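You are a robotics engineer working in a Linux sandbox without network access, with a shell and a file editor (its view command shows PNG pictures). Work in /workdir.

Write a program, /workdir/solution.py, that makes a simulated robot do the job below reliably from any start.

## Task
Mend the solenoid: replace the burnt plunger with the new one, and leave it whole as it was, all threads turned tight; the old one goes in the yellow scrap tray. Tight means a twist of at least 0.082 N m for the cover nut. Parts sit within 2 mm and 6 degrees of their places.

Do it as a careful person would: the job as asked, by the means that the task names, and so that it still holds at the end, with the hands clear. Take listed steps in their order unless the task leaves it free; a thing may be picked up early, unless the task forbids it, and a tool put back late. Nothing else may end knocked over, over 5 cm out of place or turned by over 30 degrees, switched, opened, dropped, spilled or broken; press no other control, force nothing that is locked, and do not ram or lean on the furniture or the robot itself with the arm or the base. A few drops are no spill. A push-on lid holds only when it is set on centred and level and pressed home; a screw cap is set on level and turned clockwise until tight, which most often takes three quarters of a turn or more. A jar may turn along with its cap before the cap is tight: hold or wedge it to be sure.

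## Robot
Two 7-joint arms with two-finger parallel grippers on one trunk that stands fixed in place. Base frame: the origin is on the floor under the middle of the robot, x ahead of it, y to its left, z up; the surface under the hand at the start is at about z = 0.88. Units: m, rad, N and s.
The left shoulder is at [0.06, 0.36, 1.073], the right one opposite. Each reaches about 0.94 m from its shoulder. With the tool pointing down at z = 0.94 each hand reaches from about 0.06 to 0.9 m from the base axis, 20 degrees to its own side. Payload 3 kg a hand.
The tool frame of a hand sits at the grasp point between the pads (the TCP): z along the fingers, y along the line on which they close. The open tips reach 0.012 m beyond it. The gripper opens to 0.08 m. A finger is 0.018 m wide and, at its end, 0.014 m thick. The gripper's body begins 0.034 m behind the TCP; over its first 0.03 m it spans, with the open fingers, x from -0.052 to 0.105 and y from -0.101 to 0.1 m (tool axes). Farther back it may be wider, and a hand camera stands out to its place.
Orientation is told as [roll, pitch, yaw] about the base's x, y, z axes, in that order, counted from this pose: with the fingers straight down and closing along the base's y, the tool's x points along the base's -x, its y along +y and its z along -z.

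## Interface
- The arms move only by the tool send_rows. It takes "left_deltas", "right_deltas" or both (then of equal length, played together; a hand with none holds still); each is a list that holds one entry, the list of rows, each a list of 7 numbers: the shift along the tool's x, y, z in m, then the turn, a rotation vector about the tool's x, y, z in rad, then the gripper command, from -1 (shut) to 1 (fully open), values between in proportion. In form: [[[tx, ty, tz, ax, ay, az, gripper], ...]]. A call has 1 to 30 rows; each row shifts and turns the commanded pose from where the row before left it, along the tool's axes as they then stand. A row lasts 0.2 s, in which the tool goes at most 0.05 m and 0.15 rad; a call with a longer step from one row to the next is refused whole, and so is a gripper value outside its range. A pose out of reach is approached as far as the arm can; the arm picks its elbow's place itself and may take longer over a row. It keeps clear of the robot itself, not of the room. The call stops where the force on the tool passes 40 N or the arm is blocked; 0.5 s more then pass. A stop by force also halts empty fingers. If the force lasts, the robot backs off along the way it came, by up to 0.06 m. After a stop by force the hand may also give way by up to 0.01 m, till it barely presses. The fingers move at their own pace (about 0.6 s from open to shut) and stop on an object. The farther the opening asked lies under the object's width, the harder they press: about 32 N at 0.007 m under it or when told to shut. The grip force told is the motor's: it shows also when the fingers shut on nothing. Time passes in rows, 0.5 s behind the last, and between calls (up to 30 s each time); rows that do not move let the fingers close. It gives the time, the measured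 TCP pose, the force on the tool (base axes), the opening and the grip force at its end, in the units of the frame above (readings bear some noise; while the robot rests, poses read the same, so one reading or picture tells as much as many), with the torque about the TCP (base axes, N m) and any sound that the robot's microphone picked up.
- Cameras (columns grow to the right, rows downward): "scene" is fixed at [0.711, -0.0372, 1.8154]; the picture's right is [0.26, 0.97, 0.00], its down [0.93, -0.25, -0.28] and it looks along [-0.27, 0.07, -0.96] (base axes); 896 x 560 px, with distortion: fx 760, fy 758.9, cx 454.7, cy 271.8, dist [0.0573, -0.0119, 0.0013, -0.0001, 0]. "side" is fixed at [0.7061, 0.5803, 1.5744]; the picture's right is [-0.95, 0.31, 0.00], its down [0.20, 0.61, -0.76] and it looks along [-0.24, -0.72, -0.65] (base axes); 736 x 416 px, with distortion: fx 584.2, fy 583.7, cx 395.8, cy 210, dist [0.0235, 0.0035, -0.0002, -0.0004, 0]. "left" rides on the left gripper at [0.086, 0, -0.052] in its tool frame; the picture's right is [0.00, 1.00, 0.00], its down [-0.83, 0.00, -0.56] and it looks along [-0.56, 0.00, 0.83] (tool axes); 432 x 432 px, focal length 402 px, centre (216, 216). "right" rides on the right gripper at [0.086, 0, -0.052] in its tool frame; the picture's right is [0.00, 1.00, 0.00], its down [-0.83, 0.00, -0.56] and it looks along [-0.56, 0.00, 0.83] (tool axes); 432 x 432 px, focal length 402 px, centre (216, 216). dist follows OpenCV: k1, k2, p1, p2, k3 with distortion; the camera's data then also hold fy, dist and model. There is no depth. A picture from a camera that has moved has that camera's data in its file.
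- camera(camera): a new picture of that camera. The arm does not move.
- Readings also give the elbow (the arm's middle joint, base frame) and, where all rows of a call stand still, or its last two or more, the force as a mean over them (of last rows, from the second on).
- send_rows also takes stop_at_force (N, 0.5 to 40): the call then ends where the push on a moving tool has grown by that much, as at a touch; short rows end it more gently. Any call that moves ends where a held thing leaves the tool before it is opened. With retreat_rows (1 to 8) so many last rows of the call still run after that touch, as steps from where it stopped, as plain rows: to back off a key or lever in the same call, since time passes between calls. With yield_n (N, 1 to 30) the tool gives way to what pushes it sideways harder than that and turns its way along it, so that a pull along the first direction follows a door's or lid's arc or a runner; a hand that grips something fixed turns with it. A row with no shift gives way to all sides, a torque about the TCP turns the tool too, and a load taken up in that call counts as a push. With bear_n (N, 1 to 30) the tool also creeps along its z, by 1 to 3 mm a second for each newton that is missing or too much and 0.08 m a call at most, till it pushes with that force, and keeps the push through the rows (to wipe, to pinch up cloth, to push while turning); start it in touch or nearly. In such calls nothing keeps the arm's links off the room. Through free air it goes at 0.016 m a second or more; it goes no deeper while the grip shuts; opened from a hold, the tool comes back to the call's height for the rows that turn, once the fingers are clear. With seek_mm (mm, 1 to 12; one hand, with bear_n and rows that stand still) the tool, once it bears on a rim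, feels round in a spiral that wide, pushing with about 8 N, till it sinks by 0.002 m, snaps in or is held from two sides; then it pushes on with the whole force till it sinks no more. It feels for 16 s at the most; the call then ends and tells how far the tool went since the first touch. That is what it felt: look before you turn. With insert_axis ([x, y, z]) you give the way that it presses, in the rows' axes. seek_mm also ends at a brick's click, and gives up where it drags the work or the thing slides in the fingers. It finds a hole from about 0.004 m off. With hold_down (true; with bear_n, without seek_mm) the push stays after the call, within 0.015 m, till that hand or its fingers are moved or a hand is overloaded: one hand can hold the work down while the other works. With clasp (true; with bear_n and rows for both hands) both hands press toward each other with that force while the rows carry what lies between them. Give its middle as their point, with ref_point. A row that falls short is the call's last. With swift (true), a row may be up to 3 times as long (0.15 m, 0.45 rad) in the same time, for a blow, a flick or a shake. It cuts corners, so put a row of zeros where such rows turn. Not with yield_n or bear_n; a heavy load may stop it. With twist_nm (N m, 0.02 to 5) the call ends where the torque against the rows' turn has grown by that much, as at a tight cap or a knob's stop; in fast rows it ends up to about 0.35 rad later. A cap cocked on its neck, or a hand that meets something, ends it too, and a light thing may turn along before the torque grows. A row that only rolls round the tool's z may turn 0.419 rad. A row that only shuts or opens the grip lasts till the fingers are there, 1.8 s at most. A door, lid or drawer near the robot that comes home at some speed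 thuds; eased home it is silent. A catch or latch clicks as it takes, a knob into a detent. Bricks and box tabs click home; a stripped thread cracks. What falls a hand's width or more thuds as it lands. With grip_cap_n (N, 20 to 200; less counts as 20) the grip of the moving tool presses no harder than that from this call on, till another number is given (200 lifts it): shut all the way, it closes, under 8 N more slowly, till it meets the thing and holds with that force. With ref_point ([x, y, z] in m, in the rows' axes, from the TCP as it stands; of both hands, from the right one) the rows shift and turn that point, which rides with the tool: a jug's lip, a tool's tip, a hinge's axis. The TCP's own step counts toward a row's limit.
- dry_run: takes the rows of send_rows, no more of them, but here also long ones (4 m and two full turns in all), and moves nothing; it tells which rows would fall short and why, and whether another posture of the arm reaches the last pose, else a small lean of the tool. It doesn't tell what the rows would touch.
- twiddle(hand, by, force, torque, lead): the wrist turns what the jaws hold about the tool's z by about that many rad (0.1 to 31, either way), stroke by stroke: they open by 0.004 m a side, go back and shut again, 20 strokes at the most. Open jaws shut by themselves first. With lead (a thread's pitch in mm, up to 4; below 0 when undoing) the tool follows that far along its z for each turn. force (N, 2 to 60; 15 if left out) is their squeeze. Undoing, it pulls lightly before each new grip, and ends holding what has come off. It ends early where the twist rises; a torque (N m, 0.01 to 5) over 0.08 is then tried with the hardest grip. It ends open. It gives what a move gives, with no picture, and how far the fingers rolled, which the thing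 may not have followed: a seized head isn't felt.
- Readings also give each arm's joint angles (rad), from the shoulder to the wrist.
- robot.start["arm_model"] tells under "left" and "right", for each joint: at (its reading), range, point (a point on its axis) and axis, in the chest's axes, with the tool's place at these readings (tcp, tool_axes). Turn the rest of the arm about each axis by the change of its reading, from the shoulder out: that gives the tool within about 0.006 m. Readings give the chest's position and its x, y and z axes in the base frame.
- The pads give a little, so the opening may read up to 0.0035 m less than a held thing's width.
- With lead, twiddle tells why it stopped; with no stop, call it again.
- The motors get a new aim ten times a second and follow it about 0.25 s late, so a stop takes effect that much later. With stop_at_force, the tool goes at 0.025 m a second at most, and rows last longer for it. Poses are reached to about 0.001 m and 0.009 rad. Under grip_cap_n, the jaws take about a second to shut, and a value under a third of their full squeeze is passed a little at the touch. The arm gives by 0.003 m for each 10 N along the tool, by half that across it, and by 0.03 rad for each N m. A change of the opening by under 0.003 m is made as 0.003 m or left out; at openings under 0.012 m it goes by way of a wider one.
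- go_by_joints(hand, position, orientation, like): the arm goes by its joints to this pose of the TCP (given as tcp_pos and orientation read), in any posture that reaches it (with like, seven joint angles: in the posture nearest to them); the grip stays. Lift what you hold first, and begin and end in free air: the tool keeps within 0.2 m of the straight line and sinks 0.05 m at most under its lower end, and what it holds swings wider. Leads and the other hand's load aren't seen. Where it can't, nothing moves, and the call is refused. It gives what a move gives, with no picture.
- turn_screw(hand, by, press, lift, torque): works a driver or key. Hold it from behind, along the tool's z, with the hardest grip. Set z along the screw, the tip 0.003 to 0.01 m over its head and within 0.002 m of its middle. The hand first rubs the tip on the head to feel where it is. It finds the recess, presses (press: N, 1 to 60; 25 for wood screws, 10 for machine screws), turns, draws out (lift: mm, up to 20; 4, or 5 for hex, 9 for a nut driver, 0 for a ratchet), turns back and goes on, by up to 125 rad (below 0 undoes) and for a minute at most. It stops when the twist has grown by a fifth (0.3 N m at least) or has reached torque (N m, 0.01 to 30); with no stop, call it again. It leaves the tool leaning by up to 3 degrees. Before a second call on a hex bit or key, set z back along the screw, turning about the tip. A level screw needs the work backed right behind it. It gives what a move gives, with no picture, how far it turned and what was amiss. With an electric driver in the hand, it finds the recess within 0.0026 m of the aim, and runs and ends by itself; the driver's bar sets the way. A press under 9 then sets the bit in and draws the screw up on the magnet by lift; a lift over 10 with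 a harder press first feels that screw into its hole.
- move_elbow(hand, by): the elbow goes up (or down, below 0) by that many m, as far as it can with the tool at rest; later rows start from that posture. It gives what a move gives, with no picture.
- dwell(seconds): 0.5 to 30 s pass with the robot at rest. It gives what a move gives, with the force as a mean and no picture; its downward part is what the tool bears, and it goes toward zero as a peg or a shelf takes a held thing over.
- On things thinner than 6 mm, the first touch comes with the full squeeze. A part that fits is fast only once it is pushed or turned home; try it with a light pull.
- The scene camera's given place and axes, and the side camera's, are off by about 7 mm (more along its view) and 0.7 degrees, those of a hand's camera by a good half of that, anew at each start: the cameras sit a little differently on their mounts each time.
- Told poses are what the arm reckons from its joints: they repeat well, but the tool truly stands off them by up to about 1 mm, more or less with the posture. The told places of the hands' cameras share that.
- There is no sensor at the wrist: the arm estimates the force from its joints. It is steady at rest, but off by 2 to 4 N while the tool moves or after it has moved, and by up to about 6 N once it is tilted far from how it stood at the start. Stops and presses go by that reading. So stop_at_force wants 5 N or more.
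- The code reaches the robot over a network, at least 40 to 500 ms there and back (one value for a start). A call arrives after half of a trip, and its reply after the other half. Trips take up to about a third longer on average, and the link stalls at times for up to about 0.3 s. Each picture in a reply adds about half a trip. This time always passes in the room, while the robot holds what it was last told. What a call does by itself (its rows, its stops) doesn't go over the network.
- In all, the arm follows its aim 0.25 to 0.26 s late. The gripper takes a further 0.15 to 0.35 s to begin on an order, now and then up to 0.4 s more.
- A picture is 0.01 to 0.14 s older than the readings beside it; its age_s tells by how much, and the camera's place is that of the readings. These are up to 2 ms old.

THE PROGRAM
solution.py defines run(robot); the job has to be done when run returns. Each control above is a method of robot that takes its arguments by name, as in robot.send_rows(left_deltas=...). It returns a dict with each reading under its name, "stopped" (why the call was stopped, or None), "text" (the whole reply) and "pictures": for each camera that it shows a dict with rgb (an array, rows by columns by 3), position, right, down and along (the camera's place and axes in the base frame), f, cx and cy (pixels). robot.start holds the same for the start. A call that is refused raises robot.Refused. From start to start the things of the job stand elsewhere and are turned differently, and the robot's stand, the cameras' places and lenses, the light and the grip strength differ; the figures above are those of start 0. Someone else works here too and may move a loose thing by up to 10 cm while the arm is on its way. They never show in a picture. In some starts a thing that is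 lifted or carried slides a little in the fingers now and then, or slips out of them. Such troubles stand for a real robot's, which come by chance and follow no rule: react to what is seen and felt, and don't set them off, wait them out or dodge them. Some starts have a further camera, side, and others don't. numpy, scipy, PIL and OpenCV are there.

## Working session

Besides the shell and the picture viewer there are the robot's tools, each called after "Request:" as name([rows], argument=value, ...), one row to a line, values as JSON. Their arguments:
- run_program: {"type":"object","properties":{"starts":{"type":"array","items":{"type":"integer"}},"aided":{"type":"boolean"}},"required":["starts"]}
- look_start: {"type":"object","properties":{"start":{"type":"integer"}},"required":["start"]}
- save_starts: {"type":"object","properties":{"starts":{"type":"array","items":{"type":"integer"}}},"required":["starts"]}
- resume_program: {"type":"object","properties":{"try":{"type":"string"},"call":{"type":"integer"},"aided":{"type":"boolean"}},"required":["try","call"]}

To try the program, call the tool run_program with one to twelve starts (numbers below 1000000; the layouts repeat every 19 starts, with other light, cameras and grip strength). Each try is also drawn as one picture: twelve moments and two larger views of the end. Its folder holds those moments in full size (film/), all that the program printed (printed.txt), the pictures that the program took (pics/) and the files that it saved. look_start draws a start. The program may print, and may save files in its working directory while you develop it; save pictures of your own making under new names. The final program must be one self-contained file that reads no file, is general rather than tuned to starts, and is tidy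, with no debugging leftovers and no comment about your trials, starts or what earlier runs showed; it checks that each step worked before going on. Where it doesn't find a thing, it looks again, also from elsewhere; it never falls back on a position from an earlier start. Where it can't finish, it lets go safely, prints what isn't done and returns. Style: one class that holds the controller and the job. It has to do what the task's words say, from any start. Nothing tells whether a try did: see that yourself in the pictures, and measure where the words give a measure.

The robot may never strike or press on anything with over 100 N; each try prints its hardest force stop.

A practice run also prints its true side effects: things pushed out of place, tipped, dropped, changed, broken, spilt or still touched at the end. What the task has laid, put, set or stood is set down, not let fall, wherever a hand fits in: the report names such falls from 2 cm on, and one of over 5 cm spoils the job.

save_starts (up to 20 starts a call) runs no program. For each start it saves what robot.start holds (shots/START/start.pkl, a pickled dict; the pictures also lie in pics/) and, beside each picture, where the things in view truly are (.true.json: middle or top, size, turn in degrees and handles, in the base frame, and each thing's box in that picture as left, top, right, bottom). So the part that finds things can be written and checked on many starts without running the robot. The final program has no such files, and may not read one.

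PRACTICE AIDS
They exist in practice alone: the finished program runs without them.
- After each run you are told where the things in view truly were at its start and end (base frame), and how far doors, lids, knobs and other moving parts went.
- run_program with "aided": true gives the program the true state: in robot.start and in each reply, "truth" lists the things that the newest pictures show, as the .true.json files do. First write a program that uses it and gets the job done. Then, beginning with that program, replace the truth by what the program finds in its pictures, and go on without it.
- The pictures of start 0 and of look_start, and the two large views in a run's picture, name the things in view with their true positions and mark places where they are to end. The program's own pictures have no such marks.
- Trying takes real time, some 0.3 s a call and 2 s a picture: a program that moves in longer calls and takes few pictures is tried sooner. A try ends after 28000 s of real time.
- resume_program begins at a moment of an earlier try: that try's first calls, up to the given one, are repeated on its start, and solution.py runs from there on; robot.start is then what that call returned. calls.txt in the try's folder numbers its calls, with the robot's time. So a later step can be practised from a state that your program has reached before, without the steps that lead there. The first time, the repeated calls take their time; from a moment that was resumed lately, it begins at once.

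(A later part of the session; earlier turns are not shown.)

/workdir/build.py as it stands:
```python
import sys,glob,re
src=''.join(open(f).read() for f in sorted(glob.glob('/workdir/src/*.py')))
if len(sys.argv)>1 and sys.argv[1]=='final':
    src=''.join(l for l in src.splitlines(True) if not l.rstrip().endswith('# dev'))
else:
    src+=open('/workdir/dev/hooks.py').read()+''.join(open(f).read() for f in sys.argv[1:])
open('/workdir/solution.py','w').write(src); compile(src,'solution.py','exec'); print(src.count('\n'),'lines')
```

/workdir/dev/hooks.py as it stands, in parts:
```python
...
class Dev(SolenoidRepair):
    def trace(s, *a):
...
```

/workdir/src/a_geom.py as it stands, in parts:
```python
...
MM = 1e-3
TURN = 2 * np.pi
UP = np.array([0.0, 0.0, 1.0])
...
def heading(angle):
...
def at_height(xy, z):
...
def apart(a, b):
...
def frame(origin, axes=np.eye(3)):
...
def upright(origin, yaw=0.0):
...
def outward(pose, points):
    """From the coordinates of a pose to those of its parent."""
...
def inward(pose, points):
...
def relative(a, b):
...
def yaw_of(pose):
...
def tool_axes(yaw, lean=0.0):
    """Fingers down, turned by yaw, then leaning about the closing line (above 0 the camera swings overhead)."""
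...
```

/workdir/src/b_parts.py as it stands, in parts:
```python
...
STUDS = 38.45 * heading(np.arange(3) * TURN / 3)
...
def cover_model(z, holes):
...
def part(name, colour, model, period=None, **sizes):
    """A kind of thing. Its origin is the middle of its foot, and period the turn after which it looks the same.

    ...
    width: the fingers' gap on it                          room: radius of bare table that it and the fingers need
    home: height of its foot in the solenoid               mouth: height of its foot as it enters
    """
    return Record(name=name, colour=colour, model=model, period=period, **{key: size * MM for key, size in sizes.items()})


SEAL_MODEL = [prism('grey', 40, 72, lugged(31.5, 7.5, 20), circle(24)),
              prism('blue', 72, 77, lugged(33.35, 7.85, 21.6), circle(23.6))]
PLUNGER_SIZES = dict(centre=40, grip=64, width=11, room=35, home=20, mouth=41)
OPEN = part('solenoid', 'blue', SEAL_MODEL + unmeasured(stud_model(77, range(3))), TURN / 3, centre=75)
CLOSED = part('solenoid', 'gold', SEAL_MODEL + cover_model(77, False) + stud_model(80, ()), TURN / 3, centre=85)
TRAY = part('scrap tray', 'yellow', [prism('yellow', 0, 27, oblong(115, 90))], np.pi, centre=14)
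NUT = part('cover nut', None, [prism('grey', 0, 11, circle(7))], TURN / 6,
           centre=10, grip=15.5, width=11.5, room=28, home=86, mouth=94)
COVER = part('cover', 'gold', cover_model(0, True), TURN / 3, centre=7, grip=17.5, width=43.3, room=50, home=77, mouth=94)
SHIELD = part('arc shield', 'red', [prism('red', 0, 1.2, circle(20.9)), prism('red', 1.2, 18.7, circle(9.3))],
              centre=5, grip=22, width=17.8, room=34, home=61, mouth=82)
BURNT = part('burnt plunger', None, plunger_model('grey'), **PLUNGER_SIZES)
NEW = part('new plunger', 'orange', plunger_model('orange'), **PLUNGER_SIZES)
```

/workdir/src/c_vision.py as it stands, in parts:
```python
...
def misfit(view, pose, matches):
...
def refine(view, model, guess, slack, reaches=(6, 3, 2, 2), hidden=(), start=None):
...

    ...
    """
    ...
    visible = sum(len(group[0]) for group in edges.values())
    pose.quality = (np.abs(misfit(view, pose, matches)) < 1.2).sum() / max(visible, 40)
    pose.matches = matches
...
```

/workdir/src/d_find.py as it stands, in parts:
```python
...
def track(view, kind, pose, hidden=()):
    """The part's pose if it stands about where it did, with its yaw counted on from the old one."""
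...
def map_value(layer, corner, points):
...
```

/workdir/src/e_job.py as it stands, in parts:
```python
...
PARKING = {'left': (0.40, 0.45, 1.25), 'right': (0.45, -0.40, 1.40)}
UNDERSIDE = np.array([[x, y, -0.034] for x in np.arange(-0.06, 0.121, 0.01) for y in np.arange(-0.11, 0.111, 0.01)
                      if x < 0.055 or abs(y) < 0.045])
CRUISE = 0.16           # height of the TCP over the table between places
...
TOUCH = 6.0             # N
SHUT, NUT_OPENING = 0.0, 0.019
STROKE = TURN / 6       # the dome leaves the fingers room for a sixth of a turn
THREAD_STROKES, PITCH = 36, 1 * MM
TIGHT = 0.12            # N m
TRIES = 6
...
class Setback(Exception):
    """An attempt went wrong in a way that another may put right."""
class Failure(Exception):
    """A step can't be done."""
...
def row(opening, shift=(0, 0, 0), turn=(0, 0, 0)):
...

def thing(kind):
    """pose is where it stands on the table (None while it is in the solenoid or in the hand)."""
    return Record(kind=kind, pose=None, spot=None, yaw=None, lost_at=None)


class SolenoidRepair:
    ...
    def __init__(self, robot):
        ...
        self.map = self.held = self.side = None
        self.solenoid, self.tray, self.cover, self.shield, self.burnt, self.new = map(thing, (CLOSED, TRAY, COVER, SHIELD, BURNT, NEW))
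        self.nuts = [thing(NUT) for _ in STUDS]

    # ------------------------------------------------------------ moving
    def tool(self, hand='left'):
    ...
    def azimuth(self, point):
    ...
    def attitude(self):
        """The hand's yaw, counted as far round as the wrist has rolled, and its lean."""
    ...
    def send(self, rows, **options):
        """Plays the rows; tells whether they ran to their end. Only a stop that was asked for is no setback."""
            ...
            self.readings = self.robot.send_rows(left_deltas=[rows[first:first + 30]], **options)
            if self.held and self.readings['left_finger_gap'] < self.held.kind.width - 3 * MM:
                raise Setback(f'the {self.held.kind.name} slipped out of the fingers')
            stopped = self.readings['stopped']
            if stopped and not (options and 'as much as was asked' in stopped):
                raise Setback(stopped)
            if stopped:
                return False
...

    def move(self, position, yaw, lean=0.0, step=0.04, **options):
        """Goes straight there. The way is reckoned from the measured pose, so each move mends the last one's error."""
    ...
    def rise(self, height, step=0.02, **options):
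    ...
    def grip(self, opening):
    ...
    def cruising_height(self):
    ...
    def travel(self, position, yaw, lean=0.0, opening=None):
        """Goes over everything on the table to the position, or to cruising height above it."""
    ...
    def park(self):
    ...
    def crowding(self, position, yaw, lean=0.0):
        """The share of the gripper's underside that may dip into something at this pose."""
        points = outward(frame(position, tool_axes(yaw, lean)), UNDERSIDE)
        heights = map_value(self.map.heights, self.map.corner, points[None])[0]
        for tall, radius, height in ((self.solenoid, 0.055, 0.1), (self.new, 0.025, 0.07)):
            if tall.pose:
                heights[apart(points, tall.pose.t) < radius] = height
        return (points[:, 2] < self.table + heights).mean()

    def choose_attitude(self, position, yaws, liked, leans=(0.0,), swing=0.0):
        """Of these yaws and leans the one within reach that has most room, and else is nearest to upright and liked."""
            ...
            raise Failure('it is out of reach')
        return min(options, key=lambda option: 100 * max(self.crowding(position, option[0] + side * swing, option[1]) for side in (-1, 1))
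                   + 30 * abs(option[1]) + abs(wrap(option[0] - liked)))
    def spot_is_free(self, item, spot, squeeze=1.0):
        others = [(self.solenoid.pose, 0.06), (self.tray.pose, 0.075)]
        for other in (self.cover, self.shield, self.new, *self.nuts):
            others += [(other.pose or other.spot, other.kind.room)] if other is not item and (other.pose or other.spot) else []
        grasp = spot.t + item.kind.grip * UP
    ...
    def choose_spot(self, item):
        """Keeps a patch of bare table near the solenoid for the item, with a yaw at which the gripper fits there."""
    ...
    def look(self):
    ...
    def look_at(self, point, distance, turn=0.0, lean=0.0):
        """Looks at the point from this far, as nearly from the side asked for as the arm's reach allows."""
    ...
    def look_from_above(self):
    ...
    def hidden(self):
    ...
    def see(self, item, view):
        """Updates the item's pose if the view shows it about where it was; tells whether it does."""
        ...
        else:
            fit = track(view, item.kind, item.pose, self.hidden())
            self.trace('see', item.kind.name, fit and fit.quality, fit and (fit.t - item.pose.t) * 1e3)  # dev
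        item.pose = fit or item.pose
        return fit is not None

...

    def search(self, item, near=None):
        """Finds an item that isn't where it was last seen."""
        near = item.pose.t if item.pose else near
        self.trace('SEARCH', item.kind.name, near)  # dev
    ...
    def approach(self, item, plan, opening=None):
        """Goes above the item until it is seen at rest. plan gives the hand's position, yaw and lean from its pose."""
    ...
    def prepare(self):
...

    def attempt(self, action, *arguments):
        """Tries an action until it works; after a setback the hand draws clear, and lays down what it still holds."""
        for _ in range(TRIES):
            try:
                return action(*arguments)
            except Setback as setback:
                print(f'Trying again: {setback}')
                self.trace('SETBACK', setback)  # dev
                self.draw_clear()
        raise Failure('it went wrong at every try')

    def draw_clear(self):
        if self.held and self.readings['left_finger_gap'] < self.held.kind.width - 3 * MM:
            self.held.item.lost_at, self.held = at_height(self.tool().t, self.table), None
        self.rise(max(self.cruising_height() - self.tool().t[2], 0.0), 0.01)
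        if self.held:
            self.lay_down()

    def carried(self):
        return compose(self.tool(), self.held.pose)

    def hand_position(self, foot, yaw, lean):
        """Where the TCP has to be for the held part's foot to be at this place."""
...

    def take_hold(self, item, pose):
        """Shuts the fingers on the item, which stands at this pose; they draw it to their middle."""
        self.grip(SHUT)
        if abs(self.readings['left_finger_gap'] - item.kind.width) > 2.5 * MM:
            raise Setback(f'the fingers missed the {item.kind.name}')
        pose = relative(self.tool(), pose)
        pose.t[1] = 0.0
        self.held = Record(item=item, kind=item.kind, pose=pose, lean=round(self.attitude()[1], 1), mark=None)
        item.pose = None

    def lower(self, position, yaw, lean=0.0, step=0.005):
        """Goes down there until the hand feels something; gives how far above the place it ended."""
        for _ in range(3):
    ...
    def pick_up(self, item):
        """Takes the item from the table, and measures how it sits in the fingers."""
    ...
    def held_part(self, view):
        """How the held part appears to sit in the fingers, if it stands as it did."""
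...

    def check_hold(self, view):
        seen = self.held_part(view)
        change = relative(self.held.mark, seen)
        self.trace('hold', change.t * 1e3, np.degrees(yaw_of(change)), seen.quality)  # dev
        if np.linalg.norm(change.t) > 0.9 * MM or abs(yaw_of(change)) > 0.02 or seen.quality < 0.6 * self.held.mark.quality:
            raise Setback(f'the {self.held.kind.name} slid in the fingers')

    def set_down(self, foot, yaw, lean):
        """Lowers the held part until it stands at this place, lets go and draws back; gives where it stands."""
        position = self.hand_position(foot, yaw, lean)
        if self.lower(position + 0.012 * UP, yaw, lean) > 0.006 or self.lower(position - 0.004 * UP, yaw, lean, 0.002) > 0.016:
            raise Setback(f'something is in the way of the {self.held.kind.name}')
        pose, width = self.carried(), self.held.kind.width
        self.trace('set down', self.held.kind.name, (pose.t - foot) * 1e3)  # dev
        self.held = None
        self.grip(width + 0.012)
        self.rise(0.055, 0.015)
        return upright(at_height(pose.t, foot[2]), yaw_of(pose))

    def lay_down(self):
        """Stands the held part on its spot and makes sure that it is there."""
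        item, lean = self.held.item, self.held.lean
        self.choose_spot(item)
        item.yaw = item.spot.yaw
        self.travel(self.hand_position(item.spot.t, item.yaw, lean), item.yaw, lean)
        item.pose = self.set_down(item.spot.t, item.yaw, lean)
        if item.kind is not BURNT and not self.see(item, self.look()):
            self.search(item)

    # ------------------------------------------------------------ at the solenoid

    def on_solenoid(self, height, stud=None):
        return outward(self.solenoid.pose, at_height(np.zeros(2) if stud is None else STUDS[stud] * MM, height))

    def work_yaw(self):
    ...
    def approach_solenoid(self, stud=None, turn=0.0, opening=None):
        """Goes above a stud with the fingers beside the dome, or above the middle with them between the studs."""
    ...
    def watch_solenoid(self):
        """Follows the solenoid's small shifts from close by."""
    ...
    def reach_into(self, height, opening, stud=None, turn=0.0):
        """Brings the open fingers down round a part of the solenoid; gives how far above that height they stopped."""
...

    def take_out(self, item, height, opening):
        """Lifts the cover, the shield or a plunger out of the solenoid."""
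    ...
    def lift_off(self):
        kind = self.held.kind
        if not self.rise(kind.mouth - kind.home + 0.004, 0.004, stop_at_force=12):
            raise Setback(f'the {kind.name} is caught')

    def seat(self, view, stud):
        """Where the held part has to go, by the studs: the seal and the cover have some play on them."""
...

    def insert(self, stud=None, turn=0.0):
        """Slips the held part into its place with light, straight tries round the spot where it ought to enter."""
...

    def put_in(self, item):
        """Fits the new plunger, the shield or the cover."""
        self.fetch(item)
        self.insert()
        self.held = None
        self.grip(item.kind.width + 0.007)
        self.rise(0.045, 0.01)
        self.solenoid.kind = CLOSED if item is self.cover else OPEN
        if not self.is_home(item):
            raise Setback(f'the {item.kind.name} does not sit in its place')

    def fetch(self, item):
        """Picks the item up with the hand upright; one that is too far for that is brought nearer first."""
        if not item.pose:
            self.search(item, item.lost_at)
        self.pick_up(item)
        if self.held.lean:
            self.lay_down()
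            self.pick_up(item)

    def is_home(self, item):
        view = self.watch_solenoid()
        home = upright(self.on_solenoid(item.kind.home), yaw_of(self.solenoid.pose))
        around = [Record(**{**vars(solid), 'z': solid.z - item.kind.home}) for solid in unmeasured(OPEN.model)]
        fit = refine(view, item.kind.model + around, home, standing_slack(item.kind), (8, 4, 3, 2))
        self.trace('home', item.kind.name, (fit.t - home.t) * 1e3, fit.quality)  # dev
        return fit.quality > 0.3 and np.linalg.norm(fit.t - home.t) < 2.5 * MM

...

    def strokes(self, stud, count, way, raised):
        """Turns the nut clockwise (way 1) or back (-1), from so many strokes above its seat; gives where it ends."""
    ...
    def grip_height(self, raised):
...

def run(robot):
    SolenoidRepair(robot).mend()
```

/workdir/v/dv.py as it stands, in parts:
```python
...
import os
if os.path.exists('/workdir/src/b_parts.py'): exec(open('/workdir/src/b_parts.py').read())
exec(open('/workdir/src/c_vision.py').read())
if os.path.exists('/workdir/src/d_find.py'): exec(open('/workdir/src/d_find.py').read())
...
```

```bash
cd /workdir; cp -r src src_016; python - <<'E'
import re
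def sub(path, old, new, count=1):
    s=open(path).read(); assert old in s, old; open(path,'w').write(s.replace(old,new,count))
sub('src/c_vision.py',"""    pose.quality = (np.abs(misfit(view, pose, matches)) < 1.2).sum() / max(visible, 40)""",
"""    tolerance = np.maximum(1.2, 0.35 * MM * view.f / inward(view.camera, outward(pose, matches[0]))[:, 2])
    pose.quality = (np.abs(misfit(view, pose, matches)) < tolerance).sum() / max(visible, 40)""")
sub('src/b_parts.py','''    home: height of its foot in the solenoid               mouth: height of its foot as it enters
    """
    return Record(name=name, colour=colour, model=model, period=period, **{key: size * MM for key, size in sizes.items()})
''','''    home: height of its foot in the solenoid               mouth: height of its foot as it enters
    take: height of the TCP when it is taken out           opening: the fingers' gap on their way in
    """
    return Record(name=name, colour=colour, model=model, period=period, height=max(solid.z[1] for solid in model),
                  radius=max(apart(solid.loops[0], (0, 0)).max() for solid in model),
                  **{key: size * MM for key, size in sizes.items()})
''')
sub('src/b_parts.py','room=35, home=20, mouth=41)','room=35, home=20, mouth=41, take=84, opening=15.5)')
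sub('src/b_parts.py','room=28, home=86, mouth=94)','room=28, home=86, mouth=94, opening=19)')
sub('src/b_parts.py',"COVER = part('cover', 'gold', cover_model(0, True), TURN / 3, centre=7, grip=17.5, width=43.3, room=50, home=77, mouth=94)",
"COVER = part('cover', 'gold', cover_model(0, True), TURN / 3,\n             centre=7, grip=17.5, width=43.3, room=50, home=77, mouth=94, take=94.5, opening=54)")
sub('src/b_parts.py','room=34, home=61, mouth=82)','room=34, home=61, mouth=82, take=88.5, opening=25)')

J='src/e_job.py'
sub(J,'''UNDERSIDE = np.array([[x, y, -0.034] for x in np.arange(-0.06, 0.121, 0.01) for y in np.arange(-0.11, 0.111, 0.01)
                      if x < 0.055 or abs(y) < 0.045])''','''GRIPPER = np.array([[x, y, z] for x in np.arange(-0.06, 0.121, 0.01) for y in np.arange(-0.11, 0.111, 0.01)
                    for z in (-0.034, -0.08, -0.15) if (x < 0.055 or abs(y) < 0.045) and (z > -0.1 or np.hypot(x, y) < 0.07)])''')
sub(J,'SHUT, NUT_OPENING = 0.0, 0.019','SHUT = 0.0')
sub(J,'TIGHT = 0.12            # N m','SNUG, TIGHT = 0.12, 0.19    # N m; well over the 0.082 that the nuts need')
s=open(J).read().replace('NUT_OPENING','NUT.opening'); open(J,'w').write(s)
sub(J,'''def thing(kind):
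    """pose is where it stands on the table (None while it is in the solenoid or in the hand)."""
    return Record(kind=kind, pose=None, spot=None, yaw=None, lost_at=None)
''','''def thing(kind, fitted=False, stud=None):
    """What is known of one thing.

    pose: where it is on the table, if it is                fitted: whether it is on the solenoid
    spot: the patch of table that is kept for it            yaw: that of the hand when it last handled it
    slipped_at: where it left the fingers, until found      raised: how many strokes a nut is above its seat
    """
    return Record(kind=kind, stud=stud, fitted=fitted, pose=None, spot=None, yaw=None, slipped_at=None, raised=0)
''')
sub(J,'''        self.solenoid, self.tray, self.cover, self.shield, self.burnt, self.new = map(thing, (CLOSED, TRAY, COVER, SHIELD, BURNT, NEW))
        self.nuts = [thing(NUT) for _ in STUDS]
''','''        self.solenoid, self.tray, self.new = thing(CLOSED), thing(TRAY), thing(NEW)
        self.cover, self.shield, self.burnt = thing(COVER, True), thing(SHIELD, True), thing(BURNT, True)
        self.nuts = [thing(NUT, True, stud) for stud in range(len(STUDS))]
        self.parts = [self.cover, self.shield, self.new, self.burnt, *self.nuts]
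        self.blocked = []
''')
sub(J,'''            if self.held and self.readings['left_finger_gap'] < self.held.kind.width - 3 * MM:
                raise Setback(f'the {self.held.kind.name} slipped out of the fingers')
            stopped = self.readings['stopped']
''','''            stopped = self.readings['stopped']
            if self.held and (self.readings['left_finger_gap'] < self.held.kind.width - 3 * MM or 'left the tool' in (stopped or '')):
                self.note_slip()
''')
sub(J,'''    def move(self, position,''','''    def note_slip(self):
        """A part that slips out over its place on the solenoid has most likely fallen back there."""
        item, self.held = self.held.item, None
        item.slipped_at = at_height(self.tool().t, self.table)
        item.fitted = apart(item.slipped_at, self.on_solenoid(0.0, item.stud)) < 0.01
        raise Setback(f'the {item.kind.name} slipped out of the fingers')

    def move(self, position,''')
sub(J,'''        """The share of the gripper's underside that may dip into something at this pose."""
        points = outward(frame(position, tool_axes(yaw, lean)), UNDERSIDE)
        heights = map_value(self.map.heights, self.map.corner, points[None])[0]
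        for tall, radius, height in ((self.solenoid, 0.055, 0.1), (self.new, 0.025, 0.07)):
            if tall.pose:
                heights[apart(points, tall.pose.t) < radius] = height
        return (points[:, 2] < self.table + heights).mean()
''','''        """How many points of the gripper's body may dip into something at this pose."""
        points = outward(frame(position, tool_axes(yaw, lean)), GRIPPER)
        heights = map_value(self.map.heights, self.map.corner, points[None])[0]
        for item in (self.solenoid, *self.parts):
            if item.pose:
                near = apart(points, item.pose.t) < item.kind.radius + 0.012
                heights[near] = np.maximum(heights[near], item.kind.height + 0.006)
        return (points[:, 2] < self.table + np.where(heights > 0, heights, -1.0)).sum()
''')
sub(J,'100 * max(self.crowding','0.3 * max(self.crowding')
sub(J,'''        others = [(self.solenoid.pose, 0.06), (self.tray.pose, 0.075)]
        for other in (self.cover, self.shield, self.new, *self.nuts):
''','''        others = [(self.solenoid.pose, 0.06), (self.tray.pose, 0.075)] + [(blocked, 0.04) for blocked in self.blocked]
        for other in self.parts:
''')
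sub(J,'''            fit = track(view, item.kind, item.pose, self.hidden())
''','''            fit = track(view, item.kind, item.pose, self.hidden())
            if not fit and item is self.solenoid and self.cover.slipped_at is not None:
                fit = track(view, CLOSED if item.kind is OPEN else OPEN, item.pose)
''')
s=open(J).read()
a=s.index("    def attempt(self, action"); b=s.index("    def carried(self)")
s=s[:a]+'''    def attempt(self, action, *arguments):
        """Tries an action until it works. Each one takes up from whatever state the parts are in."""
        for number in range(TRIES):
            try:
                if number:
                    self.draw_clear()
                return action(*arguments)
            except Setback as setback:
                print(f'Trying again: {setback}.')
                self.trace('SETBACK', setback)  # dev
        raise Failure('it went wrong at every try')

    def draw_clear(self):
        """Gets the hand up and empty: it lets go of what is fast, and lays down what it carries."""
        if not self.held and self.opening == SHUT:
            self.grip(self.readings['left_finger_gap'] + 0.005)
        self.rise(max(self.cruising_height() - self.tool().t[2], 0.0), 0.01)
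        if self.held:
            self.lay_down()

'''+s[b:]
a=s.index("    def take_hold(self"); b=s.index("    def lower(self")
s=s[:a]+'''    def take_hold(self, item, pose):
        """Shuts the fingers on the item, which has this pose; they draw it to their middle."""
        self.grip(SHUT)
        if abs(self.readings['left_finger_gap'] - item.kind.width) > 2.5 * MM:
            item.fitted = item.fitted and item.slipped_at is None
            raise Setback(f'the fingers missed the {item.kind.name}')
        pose = relative(self.tool(), pose)
        pose.t[1] = 0.0
        self.held = Record(item=item, kind=item.kind, pose=pose, lean=round(np.arctan2(pose.R[0, 2], -pose.R[2, 2]), 1), mark=None)
        item.pose, item.fitted, item.slipped_at = None, False, None

'''+s[b:]
a=s.index("    def check_hold(self"); b=s.index("    # ------------------------------------------------------------ at the solenoid")
s=s[:a]+'''    def check_hold(self, view):
        seen = self.held_part(view)
        slide, turn = (seen.t - self.held.mark.t)[::2], yaw_of(relative(self.held.mark, seen))
        self.trace('hold', slide * 1e3, np.degrees(turn), seen.quality, self.readings['left_finger_gap'])  # dev
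        if np.linalg.norm(slide) > 1.6 * MM or abs(turn) > 0.03 or seen.quality < 0.5 * self.held.mark.quality:
            raise Setback(f'the {self.held.kind.name} slid in the fingers')

    def touch_down(self, foot, yaw, lean):
        """Lowers the held part until it rests at this place; tells whether it got there."""
        position = self.hand_position(foot, yaw, lean)
        return self.lower(position + 0.016 * UP, yaw, lean) < 0.004 and self.lower(position - 0.004 * UP, yaw, lean, 0.002) < 0.016

    def let_go(self, play):
        width, self.held = self.held.kind.width, None
        self.grip(width + play)
        self.rise(0.05, 0.012)

    def lay_down(self):
        """Stands the held part on its spot and makes sure that it is there."""
        item, lean = self.held.item, self.held.lean
        self.choose_spot(item)
        item.yaw = item.spot.yaw
        self.travel(self.hand_position(item.spot.t, item.yaw, lean), item.yaw, lean)
        if not self.touch_down(item.spot.t, item.yaw, lean):
            self.blocked.append(item.spot)
            raise Setback(f'something is in the way of the {item.kind.name}')
        self.trace('set down', self.held.kind.name, (self.carried().t - item.spot.t) * 1e3)  # dev
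        item.pose = upright(at_height(self.carried().t, self.table), yaw_of(self.carried()))
        self.let_go(0.012)
        if item.kind is not BURNT and not self.see(item, self.look()):
            self.search(item)

'''+s[b:]
a=s.index("    def take_out(self"); b=s.index("    def seat(self")
s=s[:a]+'''    def take_out(self, item):
        """Lifts a part off the solenoid."""
        kind = item.kind
        if kind is NUT:
            self.unscrew(item)
            pose = upright(self.on_solenoid(kind.home, item.stud), self.attitude()[0])
        else:
            short = self.reach_into(kind.take, kind.opening)
            self.trace('take out', item.kind.name, short * 1e3)  # dev
            pose = upright(self.on_solenoid(kind.home + max(short - 0.003, 0.0)), yaw_of(self.solenoid.pose))
        self.take_hold(item, pose)
        if not self.rise(kind.mouth - kind.home + 0.004, 0.004, stop_at_force=12):
            self.held, item.fitted = None, True
            raise Setback(f'the {kind.name} is caught')
        if item is self.cover:
            self.solenoid.kind = OPEN

'''+s[b:]
s=s.replace('''    def insert(self, stud=None, turn=0.0):''','''    def insert(self, turn=0.0):''').replace('''        kind = self.held.kind
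        self.approach_solenoid(stud, turn)''','''        kind, stud = self.held.kind, self.held.item.stud
        self.approach_solenoid(stud, turn)''')
a=s.index("    def put_in(self"); b=s.index("    def is_home(self")
s=s[:a]+'''    def put_in(self, item):
        """Fits the new plunger, the shield or the cover."""
        self.fetch(item)
        self.insert()
        item.fitted = True
        self.let_go(0.007)
        self.solenoid.kind = CLOSED if item is self.cover else OPEN
        if not self.is_home(item):
            raise Setback(f'the {item.kind.name} does not sit in its place')

    def set_aside(self, item):
        """Sees to it that the item is on the table, in a known place."""
        if item.fitted:
            self.take_out(item)
            self.lay_down()
        elif not item.pose:
            self.search(item)

    def fetch(self, item):
        """Picks the item up with the hand upright; one that is too far for that is brought nearer first."""
        self.set_aside(item)
        self.pick_up(item)
        if self.held.lean:
            self.lay_down()
            self.pick_up(item)

'''+s[b:]
s=s.replace('''    def search(self, item, near=None):''','''    def search(self, item):''').replace("near = item.pose.t if item.pose else near","near = item.pose.t if item.pose else item.slipped_at")
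a=s.index("    def strokes(self"); b=s.index("def run(robot)")
s=s[:a]+'''    def grip_height(self, nut):
        return NUT.home + NUT.grip + (np.clip(nut.raised, 0, THREAD_STROKES) - THREAD_STROKES) * PITCH / 6

    def reach_round(self, nut, turn):
        if self.reach_into(self.grip_height(nut), NUT.opening, nut.stud, turn) > 0.003:
            raise Setback('the fingers met something above the nut')

    def centre_on(self, nut, way):
        self.move(self.on_solenoid(self.grip_height(nut), nut.stud), self.work_yaw() + way * STROKE / 2, step=0.01)

    def strokes(self, nut, count, way):
        """Turns the nut clockwise (way 1) or back (-1); the loose solenoid creeps, so the hand centres itself often."""
        roll = (0, 0, way * STROKE / 3)
        stroke = [row(SHUT)] + 3 * [row(SHUT, turn=roll)] + [row(NUT.opening)] + 3 * [row(NUT.opening, turn=np.negative(roll))]
        for done in range(0, count, 7):
            self.centre_on(nut, way)
            nut.raised -= way * min(count - done, 7)
            self.send(min(count - done, 7) * stroke)
            self.watch_solenoid()

    def is_loose(self, nut, way):
        """Pulls lightly on the nut: the hand rises only if it comes along."""
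        self.centre_on(nut, way)
        self.grip(SHUT)
        before = self.tool().t[2]
        self.rise(2 * MM)
        self.send([row(SHUT)])
        self.trace('pull', (self.tool().t[2] - before) * 1e3, self.readings['left_finger_gap'])  # dev
        loose = self.tool().t[2] - before > 1.2 * MM
        self.send([row(SHUT, (0, 0, 2 * MM)), row(NUT.opening)])
        return loose

    def unscrew(self, nut):
        self.reach_round(nut, -STROKE / 2 if nut.raised else 0.0)
        if not nut.raised:
            nut.raised = 1
            self.send([row(SHUT)] + 3 * [row(SHUT, turn=(0, 0, -STROKE / 6))] + [row(NUT.opening)])
        self.strokes(nut, THREAD_STROKES + 2 - nut.raised, -1)
        for _ in range(TRIES):
            if self.is_loose(nut, -1):
                return
            self.strokes(nut, 3, -1)
        raise Setback('the nut does not come off')

    def start_nut(self, nut):
        """Sets the nut on its stud and turns it until the thread holds it."""
        self.fetch(nut)
        self.insert(STROKE / 2)
        self.held, self.opening, nut.fitted, nut.raised = None, NUT.opening, True, THREAD_STROKES - 1
        self.send([row(SHUT, (0, 0, 0.5 * MM))] + 8 * [row(SHUT, turn=(0, 0, STROKE / 8))] + [row(NUT.opening)])
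        self.strokes(nut, 7, 1)
        if self.is_loose(nut, 1):
            nut.raised = THREAD_STROKES + 2
            raise Setback('the nut has not taken the thread')

    def twist(self, angle, torque):
        """Turns the nut on by up to this angle; tells whether the torque was reached."""
        self.grip(SHUT)
        self.readings = self.robot.twiddle(hand='left', by=angle, force=30, torque=torque, lead=PITCH / MM)
        self.opening = NUT.opening
        self.trace('twist', torque, round(np.degrees(self.attitude()[0] - self.work_yaw()), 1), self.readings['text'].split('chest axes')[1].split('\\n')[1:])  # dev
        return 'rose to the torque' in self.readings['text']

    def screw_on(self, nut):
        if nut.fitted and nut.raised < THREAD_STROKES:
            self.reach_round(nut, STROKE / 2)
        else:
            self.start_nut(nut)
        self.strokes(nut, nut.raised - 2, 1)
        for _ in range(2 * TRIES):
            self.centre_on(nut, 1)
            if self.twist(STROKE, SNUG):
                break
            nut.raised -= 1
            self.watch_solenoid()
        else:
            raise Setback('the nut does not draw tight')
        if not (self.twist(0.25, TIGHT) or self.twist(0.15, 1.2 * SNUG)):
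            raise Setback('the nut is not tight')
        self.rise(0.03, 0.01)
        self.look()  # dev

    # ------------------------------------------------------------ the job

    def scrap_plunger(self):
        def plan(pose):
            foot = pose.t + 0.004 * UP - 0.015 * at_height(heading(self.azimuth(pose.t)), 0.0)
            liked = self.azimuth(foot)
            yaw, lean = self.choose_attitude(foot + BURNT.grip * UP, liked + np.arange(-3, 4) * 0.3, liked, (0.0, -0.1, -0.2))
            return self.hand_position(foot, yaw, lean), yaw, lean

        self.take_out(self.burnt)
        position, yaw, lean = self.approach(self.tray, plan)
        self.move(at_height(position, self.tool().t[2]), yaw, lean)
        self.touch_down(position + tool_axes(yaw, lean) @ self.held.pose.t, yaw, lean)
        self.look()  # dev
        self.let_go(0.012)
        self.look()  # dev

    def steps(self):
        return ([('find the parts', self.prepare)]
                + [(f'take off cover nut {nut.stud + 1}', self.set_aside, nut) for nut in self.nuts]
                + [(f'take off the {item.kind.name}', self.set_aside, item) for item in (self.cover, self.shield)]
                + [('put the burnt plunger in the scrap tray', self.scrap_plunger)]
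                + [(f'fit the {item.kind.name}', self.put_in, item) for item in (self.new, self.shield, self.cover)]
                + [(f'screw on cover nut {nut.stud + 1}', self.screw_on, nut) for nut in self.nuts])

    def mend(self):
        steps = self.steps()
        try:
            while steps:
                self.trace('STEP', steps[0][0])  # dev
                self.attempt(*steps[0][1:])
                steps.pop(0)
            print('The solenoid is mended.')
        except (Failure, self.robot.Refused) as reason:
            print(f'Giving up: {reason}. Not done: ' + '; '.join(step[0] for step in steps) + '.')
            self.trace('FAIL', reason)  # dev
        try:
            self.attempt(self.leave)
        except (Failure, self.robot.Refused) as reason:
            print(f'The hand stays where it is: {reason}.')

    def leave(self):
        self.draw_clear()
        self.park()


'''+s[b:]
open(J,'w').write(s)
E
python build.py; python - <<'E'
import pickle
s=pickle.load(open('/workdir/shots/0/start.pkl','rb')) 
for j in s['arm_model']['left']['joints'] if 'joints' in s['arm_model']['left'] else s['arm_model']['left'].items(): print(j)
E
```

```text
1323 lines
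('at', [0.00157, -0.32777, 0.07767, 1.9724, 0.02409, 1.49557, 0.07278])
('range', [[-2.86234, 2.86234], [-1.72788, 1.72788], [-2.86234, 2.86234], [0.10472, 3.03687], [-2.86234, 2.86234], [-0.57596, 3.12414], [-3.64774, 2.07694]])
('point', [[0.06, 0.36, 0.0], [0.06, 0.36, 0.0], [-0.0418, 0.3602, 0.2992], [0.0361, 0.3536, 0.3257], [0.424, 0.3231, 0.3793], [0.424, 0.3231, 0.3793], [0.5118, 0.3167, 0.2723]])
('axis', [[0.0, 0.0, -1.0], [0.0016, 1.0, 0.0], [0.322, -0.0005, -0.9467], [0.0751, 0.9969, 0.025], [-0.9945, 0.0731, 0.0746], [0.0733, 0.9973, 0.0009], [-0.0007, -0.0009, 1.0]])
('slides', [False, False, False, False, False, False, False])
('tcp', [0.5119, 0.3168, 0.1723])
('tool_axes', [[-1.0, 0.0006, -0.0007], [0.0006, 1.0, 0.0009], [0.0007, 0.0009, -1.0]])
```

```bash
cd /workdir; python - <<'E'
def sub(path, old, new, count=1):
    s=open(path).read(); assert old in s, old; open(path,'w').write(s.replace(old,new,count))
J='src/e_job.py'
sub(J,"self.table + np.where(heights > 0, heights, -1.0)).sum()","self.table + heights).sum()")
sub(J,"if not self.held and self.opening == SHUT:","if not self.held and self.readings['left_grip_force'] > 5:")
E
cat > dev/x1.py <<'E'
def tru(s,name,near):
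    e=s.robot.log[-1]; T=[t for t in e['truth'] if t['name']==name and 'centre' in t]
    t=min(T,key=lambda t:apart(t['centre'],near)); s.trace('TRUTH',{k:v for k,v in t.items()}); return t
def ring(s,p,tag):
    s.robot.tag=tag; s.grip(0.06); s.look_from_above()
    for d,turn,lean in ((0.24,0,0.3),(0.15,1.2,0),(0.15,0,0),(0.15,-1.2,0),(0.15,-2.4,0),(0.15,-1.2,0.45)): s.look_at(p,d,turn,lean)
def xmend(s):
    s.prepare(); s.robot.tag='ref'; s.look_from_above()
    nut=s.nuts[0]; s.set_aside(nut)
    # topple
    p=nut.pose; yaw=s.choose_attitude(p.t+.015*UP,yaw_of(p)+np.pi+np.arange(6)*TURN/6,s.azimuth(p.t)-1.0,(0.65,))[0]
    def grasp(c,yaw,lean,off):
        g=c-tool_axes(yaw,lean)@np.array(off)*MM
        s.travel(g+.05*UP,yaw,lean,0.026); s.move(g+.03*UP,yaw,lean); s.move(g+.015*UP,yaw,lean); sh=s.lower(g,yaw,lean,0.003); s.grip(SHUT)
        s.trace('grasp',yaw-s.azimuth(c),lean,'short',sh*1e3,'gap',s.readings['left_finger_gap'],s.readings['left_joint angles']); s.look(); s.rise(.03,.008)
    def put(c,yaw,lean,off):
        g=c-tool_axes(yaw,lean)@np.array(off)*MM
        s.travel(g+.05*UP,yaw,lean); s.move(g+.03*UP,yaw,lean); s.look(); tru(s,'cover nut',c); sh=s.lower(g-.002*UP,yaw,lean,0.003); s.trace('put',lean,'short',sh*1e3,s.readings['left_joint angles']); s.grip(.03); s.rise(.06,.012); s.look()
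        return tru(s,'cover nut',c)
    grasp(p.t+.0055*UP,yaw,-.35,(3,0,7.5)); t=put(p.t+.0085*UP,yaw,.65,(3,0,7.5))
    c=np.array(t['centre']); ring(s,c,'lying nut'); t=tru(s,'cover nut',c); c=at_height(t['centre'],s.table+.006)
    s.trace('dir',np.degrees(yaw))
    # the top now points to -heading(yaw)... take it the same way round once more
    s.robot.tag='flip'
    grasp(c,yaw,-.35,(4,0,6.5)); t=put(c+.0025*UP,yaw,.65,(4,0,6.5))
    c=np.array(t['centre']); ring(s,c,'flipped nut'); t=tru(s,'cover nut',c)
    nut.pose=upright(at_height(t['centre'],s.table)); nut.yaw=None
    s.robot.tag='fit'
    if t['tilt']>170 or t['tilt']<10:
        try: s.start_nut(nut); s.trace('THREAD TOOK'); s.rise(.03); s.look(); tru(s,'cover nut',s.tool().t)
        except (Setback,Failure) as e: s.trace('NO THREAD',e); s.draw_clear(); s.look(); tru(s,'cover nut',s.tool().t)
    s.robot.tag='plunger'; s.pick_up(s.new); s.choose_spot(s.new); sp=s.new.spot; lean=s.held.lean+(-.6 if s.held.lean>-.2 else .6)
    s.travel(s.hand_position(sp.t,sp.yaw,lean),sp.yaw,lean); s.touch_down(sp.t+.006*UP,sp.yaw,lean); s.let_go(.02); s.robot.dwell(seconds=3); s.look(); t=tru(s,'new plunger',sp.t); s.trace('dir',np.degrees(sp.yaw),lean)
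    ring(s,np.array(t['centre']),'lying plunger'); tru(s,'new plunger',sp.t)
Dev.mend=xmend
E
python build.py dev/x1.py
```

```text
1358 lines
```

Request:
run_program(starts=[0,5,8,13], aided=true)

```text
start 0: the program ran to its end; ended at 512 s after 254 calls; force stops 0; side effects: none; picture: runs/017_start0/film.png
truly, at the start (base frame, m): solenoid body middle [0.683, 0.088, 0.927], turned -123.0 degrees; new plunger middle [0.587, 0.001, 0.911], turned 172.0 degrees; cover seal middle [0.684, 0.087, 0.954], turned -123.0 degrees; solenoid cover middle [0.685, 0.087, 0.966], turned -123.0 degrees; cover nut middle [0.711, 0.07, 0.965], turned -123.0 degrees; cover nut middle [0.68, 0.129, 0.965], turned -123.0 degrees; cover nut middle [0.644, 0.073, 0.965], turned -123.0 degrees; yellow scrap tray top [0.529, -0.106, 0.884], turned -147.0 degrees; vice jaw middle [0.588, -0.345, 0.958], slid to 0.03 (shut 0.0, open 0.09); yellow scrap tray middle [0.529, -0.106, 0.894], turned -147.0 degrees; vice handle middle [0.527, -0.407, 0.942], turned to 2160.0 degrees (shut 0.0, open 6480.0); rusty rotor middle [0.766, -0.101, 0.929], turned -135.0 degrees; wooden plunger block middle [0.542, 0.071, 0.891], turned -137.0 degrees
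truly, at the end (base frame, m): solenoid body middle [0.684, 0.09, 0.927], turned -123.0 degrees; new plunger middle [0.41, 0.011, 0.897], turned -134.0 degrees; cover seal middle [0.685, 0.089, 0.954], turned -123.0 degrees; solenoid cover middle [0.686, 0.088, 0.966], turned -123.0 degrees; cover nut middle [0.712, 0.071, 0.965], turned -123.0 degrees; cover nut middle [0.682, 0.131, 0.97], turned 147.0 degrees; cover nut middle [0.645, 0.075, 0.965], turned -123.0 degrees; yellow scrap tray top [0.529, -0.106, 0.884], turned -147.0 degrees; yellow scrap tray middle [0.529, -0.106, 0.894], turned -147.0 degrees; wooden plunger block middle [0.542, 0.071, 0.891], turned -137.0 degrees; upper right drawer middle [0.632, 0.079, 0.736], slid to 0.0 (shut 0.0, open 0.32); vice jaw middle [0.588, -0.345, 0.958], slid to 0.03 (shut 0.0, open 0.09); rusty rotor middle [0.766, -0.101, 0.929], turned -135.0 degrees; vice handle middle [0.527, -0.407, 0.942], turned to 2160.0 degrees (shut 0.0, open 6480.0); lower right drawer middle [0.632, 0.079, 0.592], slid to 0.0 (shut 0.0, open 0.32)
truly, parts that move: vice jaw slides from 0 (shut) to 90 (open) mm: 30 at the start, 30 to 30 on the way, 30 at the end; vice handle turns from 0 (shut) to 6480 (open) degrees: 2160 at the start, 2160 to 2160 on the way, 2160 at the end; upper right drawer slides from 0 (shut) to 320 (open) mm: 0 at the start, 0 to 0 on the way, 0 at the end; lower right drawer slides from 0 (shut) to 320 (open) mm: 0 at the start, 0 to 0 on the way, 0 at the end

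start 5: the program crashed; ended at 215 s after 102 calls; force stops 1, the hardest at 40 N; side effects: pulley is still touched; picture: runs/017_start5/film.png
truly, at the start (base frame, m): solenoid body middle [0.655, 0.128, 0.927], turned -63.0 degrees; new plunger middle [0.524, 0.142, 0.911], turned 175.0 degrees; cover seal middle [0.656, 0.129, 0.954], turned -63.0 degrees; solenoid cover middle [0.657, 0.129, 0.966], turned -63.0 degrees; cover nut middle [0.685, 0.143, 0.965], turned -63.0 degrees; cover nut middle [0.618, 0.147, 0.965], turned -63.0 degrees; cover nut middle [0.648, 0.087, 0.965], turned -63.0 degrees; yellow scrap tray top [0.603, -0.13, 0.884], turned -83.0 degrees; vice jaw middle [0.86, -0.228, 0.958], slid to 0.03 (shut 0.0, open 0.09); yellow scrap tray middle [0.603, -0.13, 0.894], turned -83.0 degrees; shaft nut middle [0.815, 0.33, 1.026], turned -70.0 degrees; ribbed pulley middle [0.815, 0.33, 1.017], turned -70.0 degrees; vice handle middle [0.86, -0.316, 0.942], turned to 2160.0 degrees (shut 0.0, open 6480.0); pulley-up alternator middle [0.815, 0.33, 0.956], turned -70.0 degrees; regulator screw middle [0.801, 0.526, 1.009], turned -90.0 degrees; fitted regulator middle [0.791, 0.55, 1.022], turned -90.0 degrees
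truly, at the end (base frame, m): solenoid body middle [0.658, 0.13, 0.927], turned -61.0 degrees; new plunger middle [0.524, 0.142, 0.911], turned 175.0 degrees; cover seal middle [0.659, 0.131, 0.954], turned -61.0 degrees; solenoid cover middle [0.66, 0.131, 0.966], turned -61.0 degrees; cover nut middle [0.696, 0.318, 0.885], turned 27.0 degrees; cover nut middle [0.62, 0.147, 0.965], turned -61.0 degrees; cover nut middle [0.653, 0.089, 0.965], turned -61.0 degrees; yellow scrap tray top [0.603, -0.13, 0.884], turned -83.0 degrees; ribbed pulley middle [0.815, 0.33, 1.017], turned -70.0 degrees; shaft nut middle [0.815, 0.33, 1.026], turned -70.0 degrees; pulley-up alternator middle [0.815, 0.33, 0.956], turned -70.0 degrees; bright rotor middle [0.813, 0.19, 0.929], turned -90.0 degrees; fitted regulator middle [0.791, 0.55, 1.022], turned -90.0 degrees; clean alternator middle [0.82, 0.55, 0.956], turned -90.0 degrees; rusty rotor middle [0.813, 0.07, 0.929], turned -90.0 degrees; wire brush middle [0.952, 0.491, 0.903], turned -88.0 degrees
truly, parts that move: vice jaw slides from 0 (shut) to 90 (open) mm: 30 at the start, 30 to 30 on the way, 30 at the end; vice handle turns from 0 (shut) to 6480 (open) degrees: 2160 at the start, 2160 to 2160 on the way, 2160 at the end; upper right drawer slides from 0 (shut) to 320 (open) mm: 0 at the start, 0 to 0 on the way, 0 at the end
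Traceback (most recent call last):
  File "solution.py", line 1319, in run
    try: job.mend()
         ~~~~~~~~^^
  File "solution.py", line 1343, in xmend
    grasp(p.t+.0055*UP,yaw,-.35,(3,0,7.5)); t=put(p.t+.0085*UP,yaw,.65,(3,0,7.5))
    ~~~~~^^^^^^^^^^^^^^^^^^^^^^^^^^^^^^^^^
  File "solution.py", line 1337, in grasp
    s.travel(g+.05*UP,yaw,lean,0.026); s.move(g+.03*UP,yaw,lean); s.move(g+.015*UP,yaw,lean); sh=s.lower(g,yaw,lean,0.003); s.grip(SHUT)
                                       ~~~~~~^^^^^^^^^^^^^^^^^^^
  File "solution.py", line 708, in move
    return self.send(rows_through(start, goals, self.opening), **options)
           ~~~~~~~~~^^^^^^^^^^^^^^^^^^^^^^^^^^^^^^^^^^^^^^^^^^^^^^^^^^^^^
  File "solution.py", line 690, in send
    raise Setback(stopped)
<run_path>.Setback: stopped in row 3 (left hand): the force on the tool passed its limit at 40 N (the readings are from after the stop); the commanded pose is now the measured one

start 8: the program crashed; ended at 218 s after 100 calls; force stops 1, the hardest at 40 N; side effects: sol cover is still touched; picture: runs/017_start8/film.png
truly, at the start (base frame, m): solenoid body middle [0.672, 0.126, 0.927], turned -27.0 degrees; new plunger middle [0.685, 0.016, 0.911], turned 17.0 degrees; cover seal middle [0.673, 0.127, 0.954], turned -27.0 degrees; solenoid cover middle [0.673, 0.128, 0.966], turned -27.0 degrees; cover nut middle [0.688, 0.155, 0.965], turned -27.0 degrees; cover nut middle [0.631, 0.119, 0.965], turned -27.0 degrees; cover nut middle [0.691, 0.089, 0.965], turned -27.0 degrees; yellow scrap tray top [0.583, -0.178, 0.884], turned -65.0 degrees; yellow scrap tray middle [0.583, -0.178, 0.894], turned -65.0 degrees; fitted regulator middle [0.841, 0.5, 1.022],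 turned -90.0 degrees; wooden plunger block middle [0.599, -0.029, 0.891], turned -66.0 degrees; pulley-up alternator middle [0.865, 0.28, 0.956], turned -70.0 degrees; vice jaw middle [0.91, -0.278, 0.958], slid to 0.03 (shut 0.0, open 0.09); clean alternator middle [0.87, 0.5, 0.956], turned -90.0 degrees; vice handle middle [0.91, -0.366, 0.942], turned to 2160.0 degrees (shut 0.0, open 6480.0)
truly, at the end (base frame, m): solenoid body middle [0.679, 0.127, 0.927], turned -25.0 degrees; new plunger middle [0.685, 0.016, 0.911], turned 17.0 degrees; cover seal middle [0.679, 0.128, 0.954], turned -25.0 degrees; solenoid cover middle [0.679, 0.129, 0.966], turned -25.0 degrees; cover nut middle [0.546, 0.162, 0.885], turned -172.0 degrees; cover nut middle [0.638, 0.119, 0.965], turned -25.0 degrees; cover nut middle [0.699, 0.091, 0.965], turned -25.0 degrees; yellow scrap tray top [0.583, -0.178, 0.884], turned -65.0 degrees; wooden plunger block middle [0.599, -0.029, 0.891], turned -66.0 degrees; upper right drawer middle [0.641, 0.052, 0.736], slid to 0.0 (shut 0.0, open 0.32); bright rotor middle [0.863, 0.14, 0.929], turned -90.0 degrees; yellow scrap tray middle [0.583, -0.178, 0.894], turned -65.0 degrees; rusty rotor middle [0.863, 0.02, 0.929], turned -90.0 degrees; lower right drawer middle [0.641, 0.052, 0.592], slid to 0.0 (shut 0.0, open 0.32)
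truly, parts that move: vice jaw slides from 0 (shut) to 90 (open) mm: 30 at the start, 30 to 30 on the way, 30 at the end; vice handle turns from 0 (shut) to 6480 (open) degrees: 2160 at the start, 2160 to 2160 on the way, 2160 at the end; upper right drawer slides from 0 (shut) to 320 (open) mm: 0 at the start, 0 to 0 on the way, 0 at the end; upper middle drawer slides from 0 (shut) to 320 (open) mm: 0 at the start, 0 to 0 on the way, 0 at the end; lower right drawer slides from 0 (shut) to 320 (open) mm: 0 at the start, 0 to 0 on the way, 0 at the end
Traceback (most recent call last):
  File "solution.py", line 1319, in run
    try: job.mend()
         ~~~~~~~~^^
  File "solution.py", line 1343, in xmend
    grasp(p.t+.0055*UP,yaw,-.35,(3,0,7.5)); t=put(p.t+.0085*UP,yaw,.65,(3,0,7.5))
    ~~~~~^^^^^^^^^^^^^^^^^^^^^^^^^^^^^^^^^
  File "solution.py", line 1337, in grasp
    s.travel(g+.05*UP,yaw,lean,0.026); s.move(g+.03*UP,yaw,lean); s.move(g+.015*UP,yaw,lean); sh=s.lower(g,yaw,lean,0.003); s.grip(SHUT)
                                       ~~~~~~^^^^^^^^^^^^^^^^^^^
  File "solution.py", line 708, in move
    return self.send(rows_through(start, goals, self.opening), **options)
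           ~~~~~~~~~^^^^^^^^^^^^^^^^^^^^^^^^^^^^^^^^^^^^^^^^^^^^^^^^^^^^^
  File "solution.py", line 690, in send
    raise Setback(stopped)
<run_path>.Setback: stopped in row 3 (left hand): the force on the tool passed its limit at 40 N (the readings are from after the stop); the commanded pose is now the measured one

start 13: the program ran to its end; ended at 456 s after 252 calls; force stops 0; side effects: none; picture: runs/017_start13/film.png
truly, at the start (base frame, m): solenoid body middle [0.68, 0.14, 0.927], turned -81.0 degrees; new plunger middle [0.765, -0.107, 0.911], turned -162.0 degrees; cover seal middle [0.682, 0.14, 0.954], turned -81.0 degrees; solenoid cover middle [0.683, 0.141, 0.966], turned -81.0 degrees; cover nut middle [0.713, 0.146, 0.965], turned -81.0 degrees; cover nut middle [0.651, 0.169, 0.965], turned -81.0 degrees; cover nut middle [0.662, 0.103, 0.965], turned -81.0 degrees; yellow scrap tray top [0.643, -0.204, 0.884], turned -76.0 degrees; wooden plunger block middle [0.574, -0.066, 0.891], turned -59.0 degrees; yellow scrap tray middle [0.643, -0.204, 0.894], turned -76.0 degrees; rusty rotor middle [0.863, 0.02, 0.929], turned -90.0 degrees; shaft nut middle [0.865, 0.28, 1.026], turned -70.0 degrees; ribbed pulley middle [0.865, 0.28, 1.017], turned -70.0 degrees; vice jaw middle [0.91, -0.278, 0.958], slid to 0.03 (shut 0.0, open 0.09); fitted regulator middle [0.841, 0.5, 1.022], turned -90.0 degrees; regulator screw middle [0.851, 0.476, 1.009], turned -90.0 degrees
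truly, at the end (base frame, m): solenoid body middle [0.683, 0.141, 0.927], turned -79.0 degrees; new plunger middle [0.567, -0.001, 0.897], turned 179.0 degrees; cover seal middle [0.685, 0.141, 0.954], turned -79.0 degrees; solenoid cover middle [0.685, 0.142, 0.966], turned -79.0 degrees; cover nut middle [0.716, 0.148, 0.97], turned 10.0 degrees; cover nut middle [0.653, 0.169, 0.965], turned -79.0 degrees; cover nut middle [0.665, 0.104, 0.965], turned -79.0 degrees; yellow scrap tray top [0.643, -0.204, 0.884], turned -76.0 degrees; wooden plunger block middle [0.574, -0.066, 0.891], turned -59.0 degrees; yellow scrap tray middle [0.643, -0.204, 0.894], turned -76.0 degrees; upper right drawer middle [0.641, 0.052, 0.736], slid to 0.0 (shut 0.0, open 0.32); rusty rotor middle [0.863, 0.02, 0.929], turned -90.0 degrees; bright rotor middle [0.863, 0.14, 0.929], turned -90.0 degrees; lower right drawer middle [0.641, 0.052, 0.592], slid to 0.0 (shut 0.0, open 0.32); vice jaw middle [0.91, -0.278, 0.958], slid to 0.03 (shut 0.0, open 0.09); pulley-up alternator middle [0.865, 0.28, 0.956], turned -70.0 degrees
truly, parts that move: vice jaw slides from 0 (shut) to 90 (open) mm: 30 at the start, 30 to 30 on the way, 30 at the end; upper right drawer slides from 0 (shut) to 320 (open) mm: 0 at the start, 0 to 0 on the way, 0 at the end; upper middle drawer slides from 0 (shut) to 320 (open) mm: 0 at the start, 0 to 0 on the way, 0 at the end; vice handle turns from 0 (shut) to 6480 (open) degrees: 2160 at the start, 2160 to 2160 on the way, 2160 at the end; lower right drawer slides from 0 (shut) to 320 (open) mm: 0 at the start, 0 to 0 on the way, 0 at the end
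```

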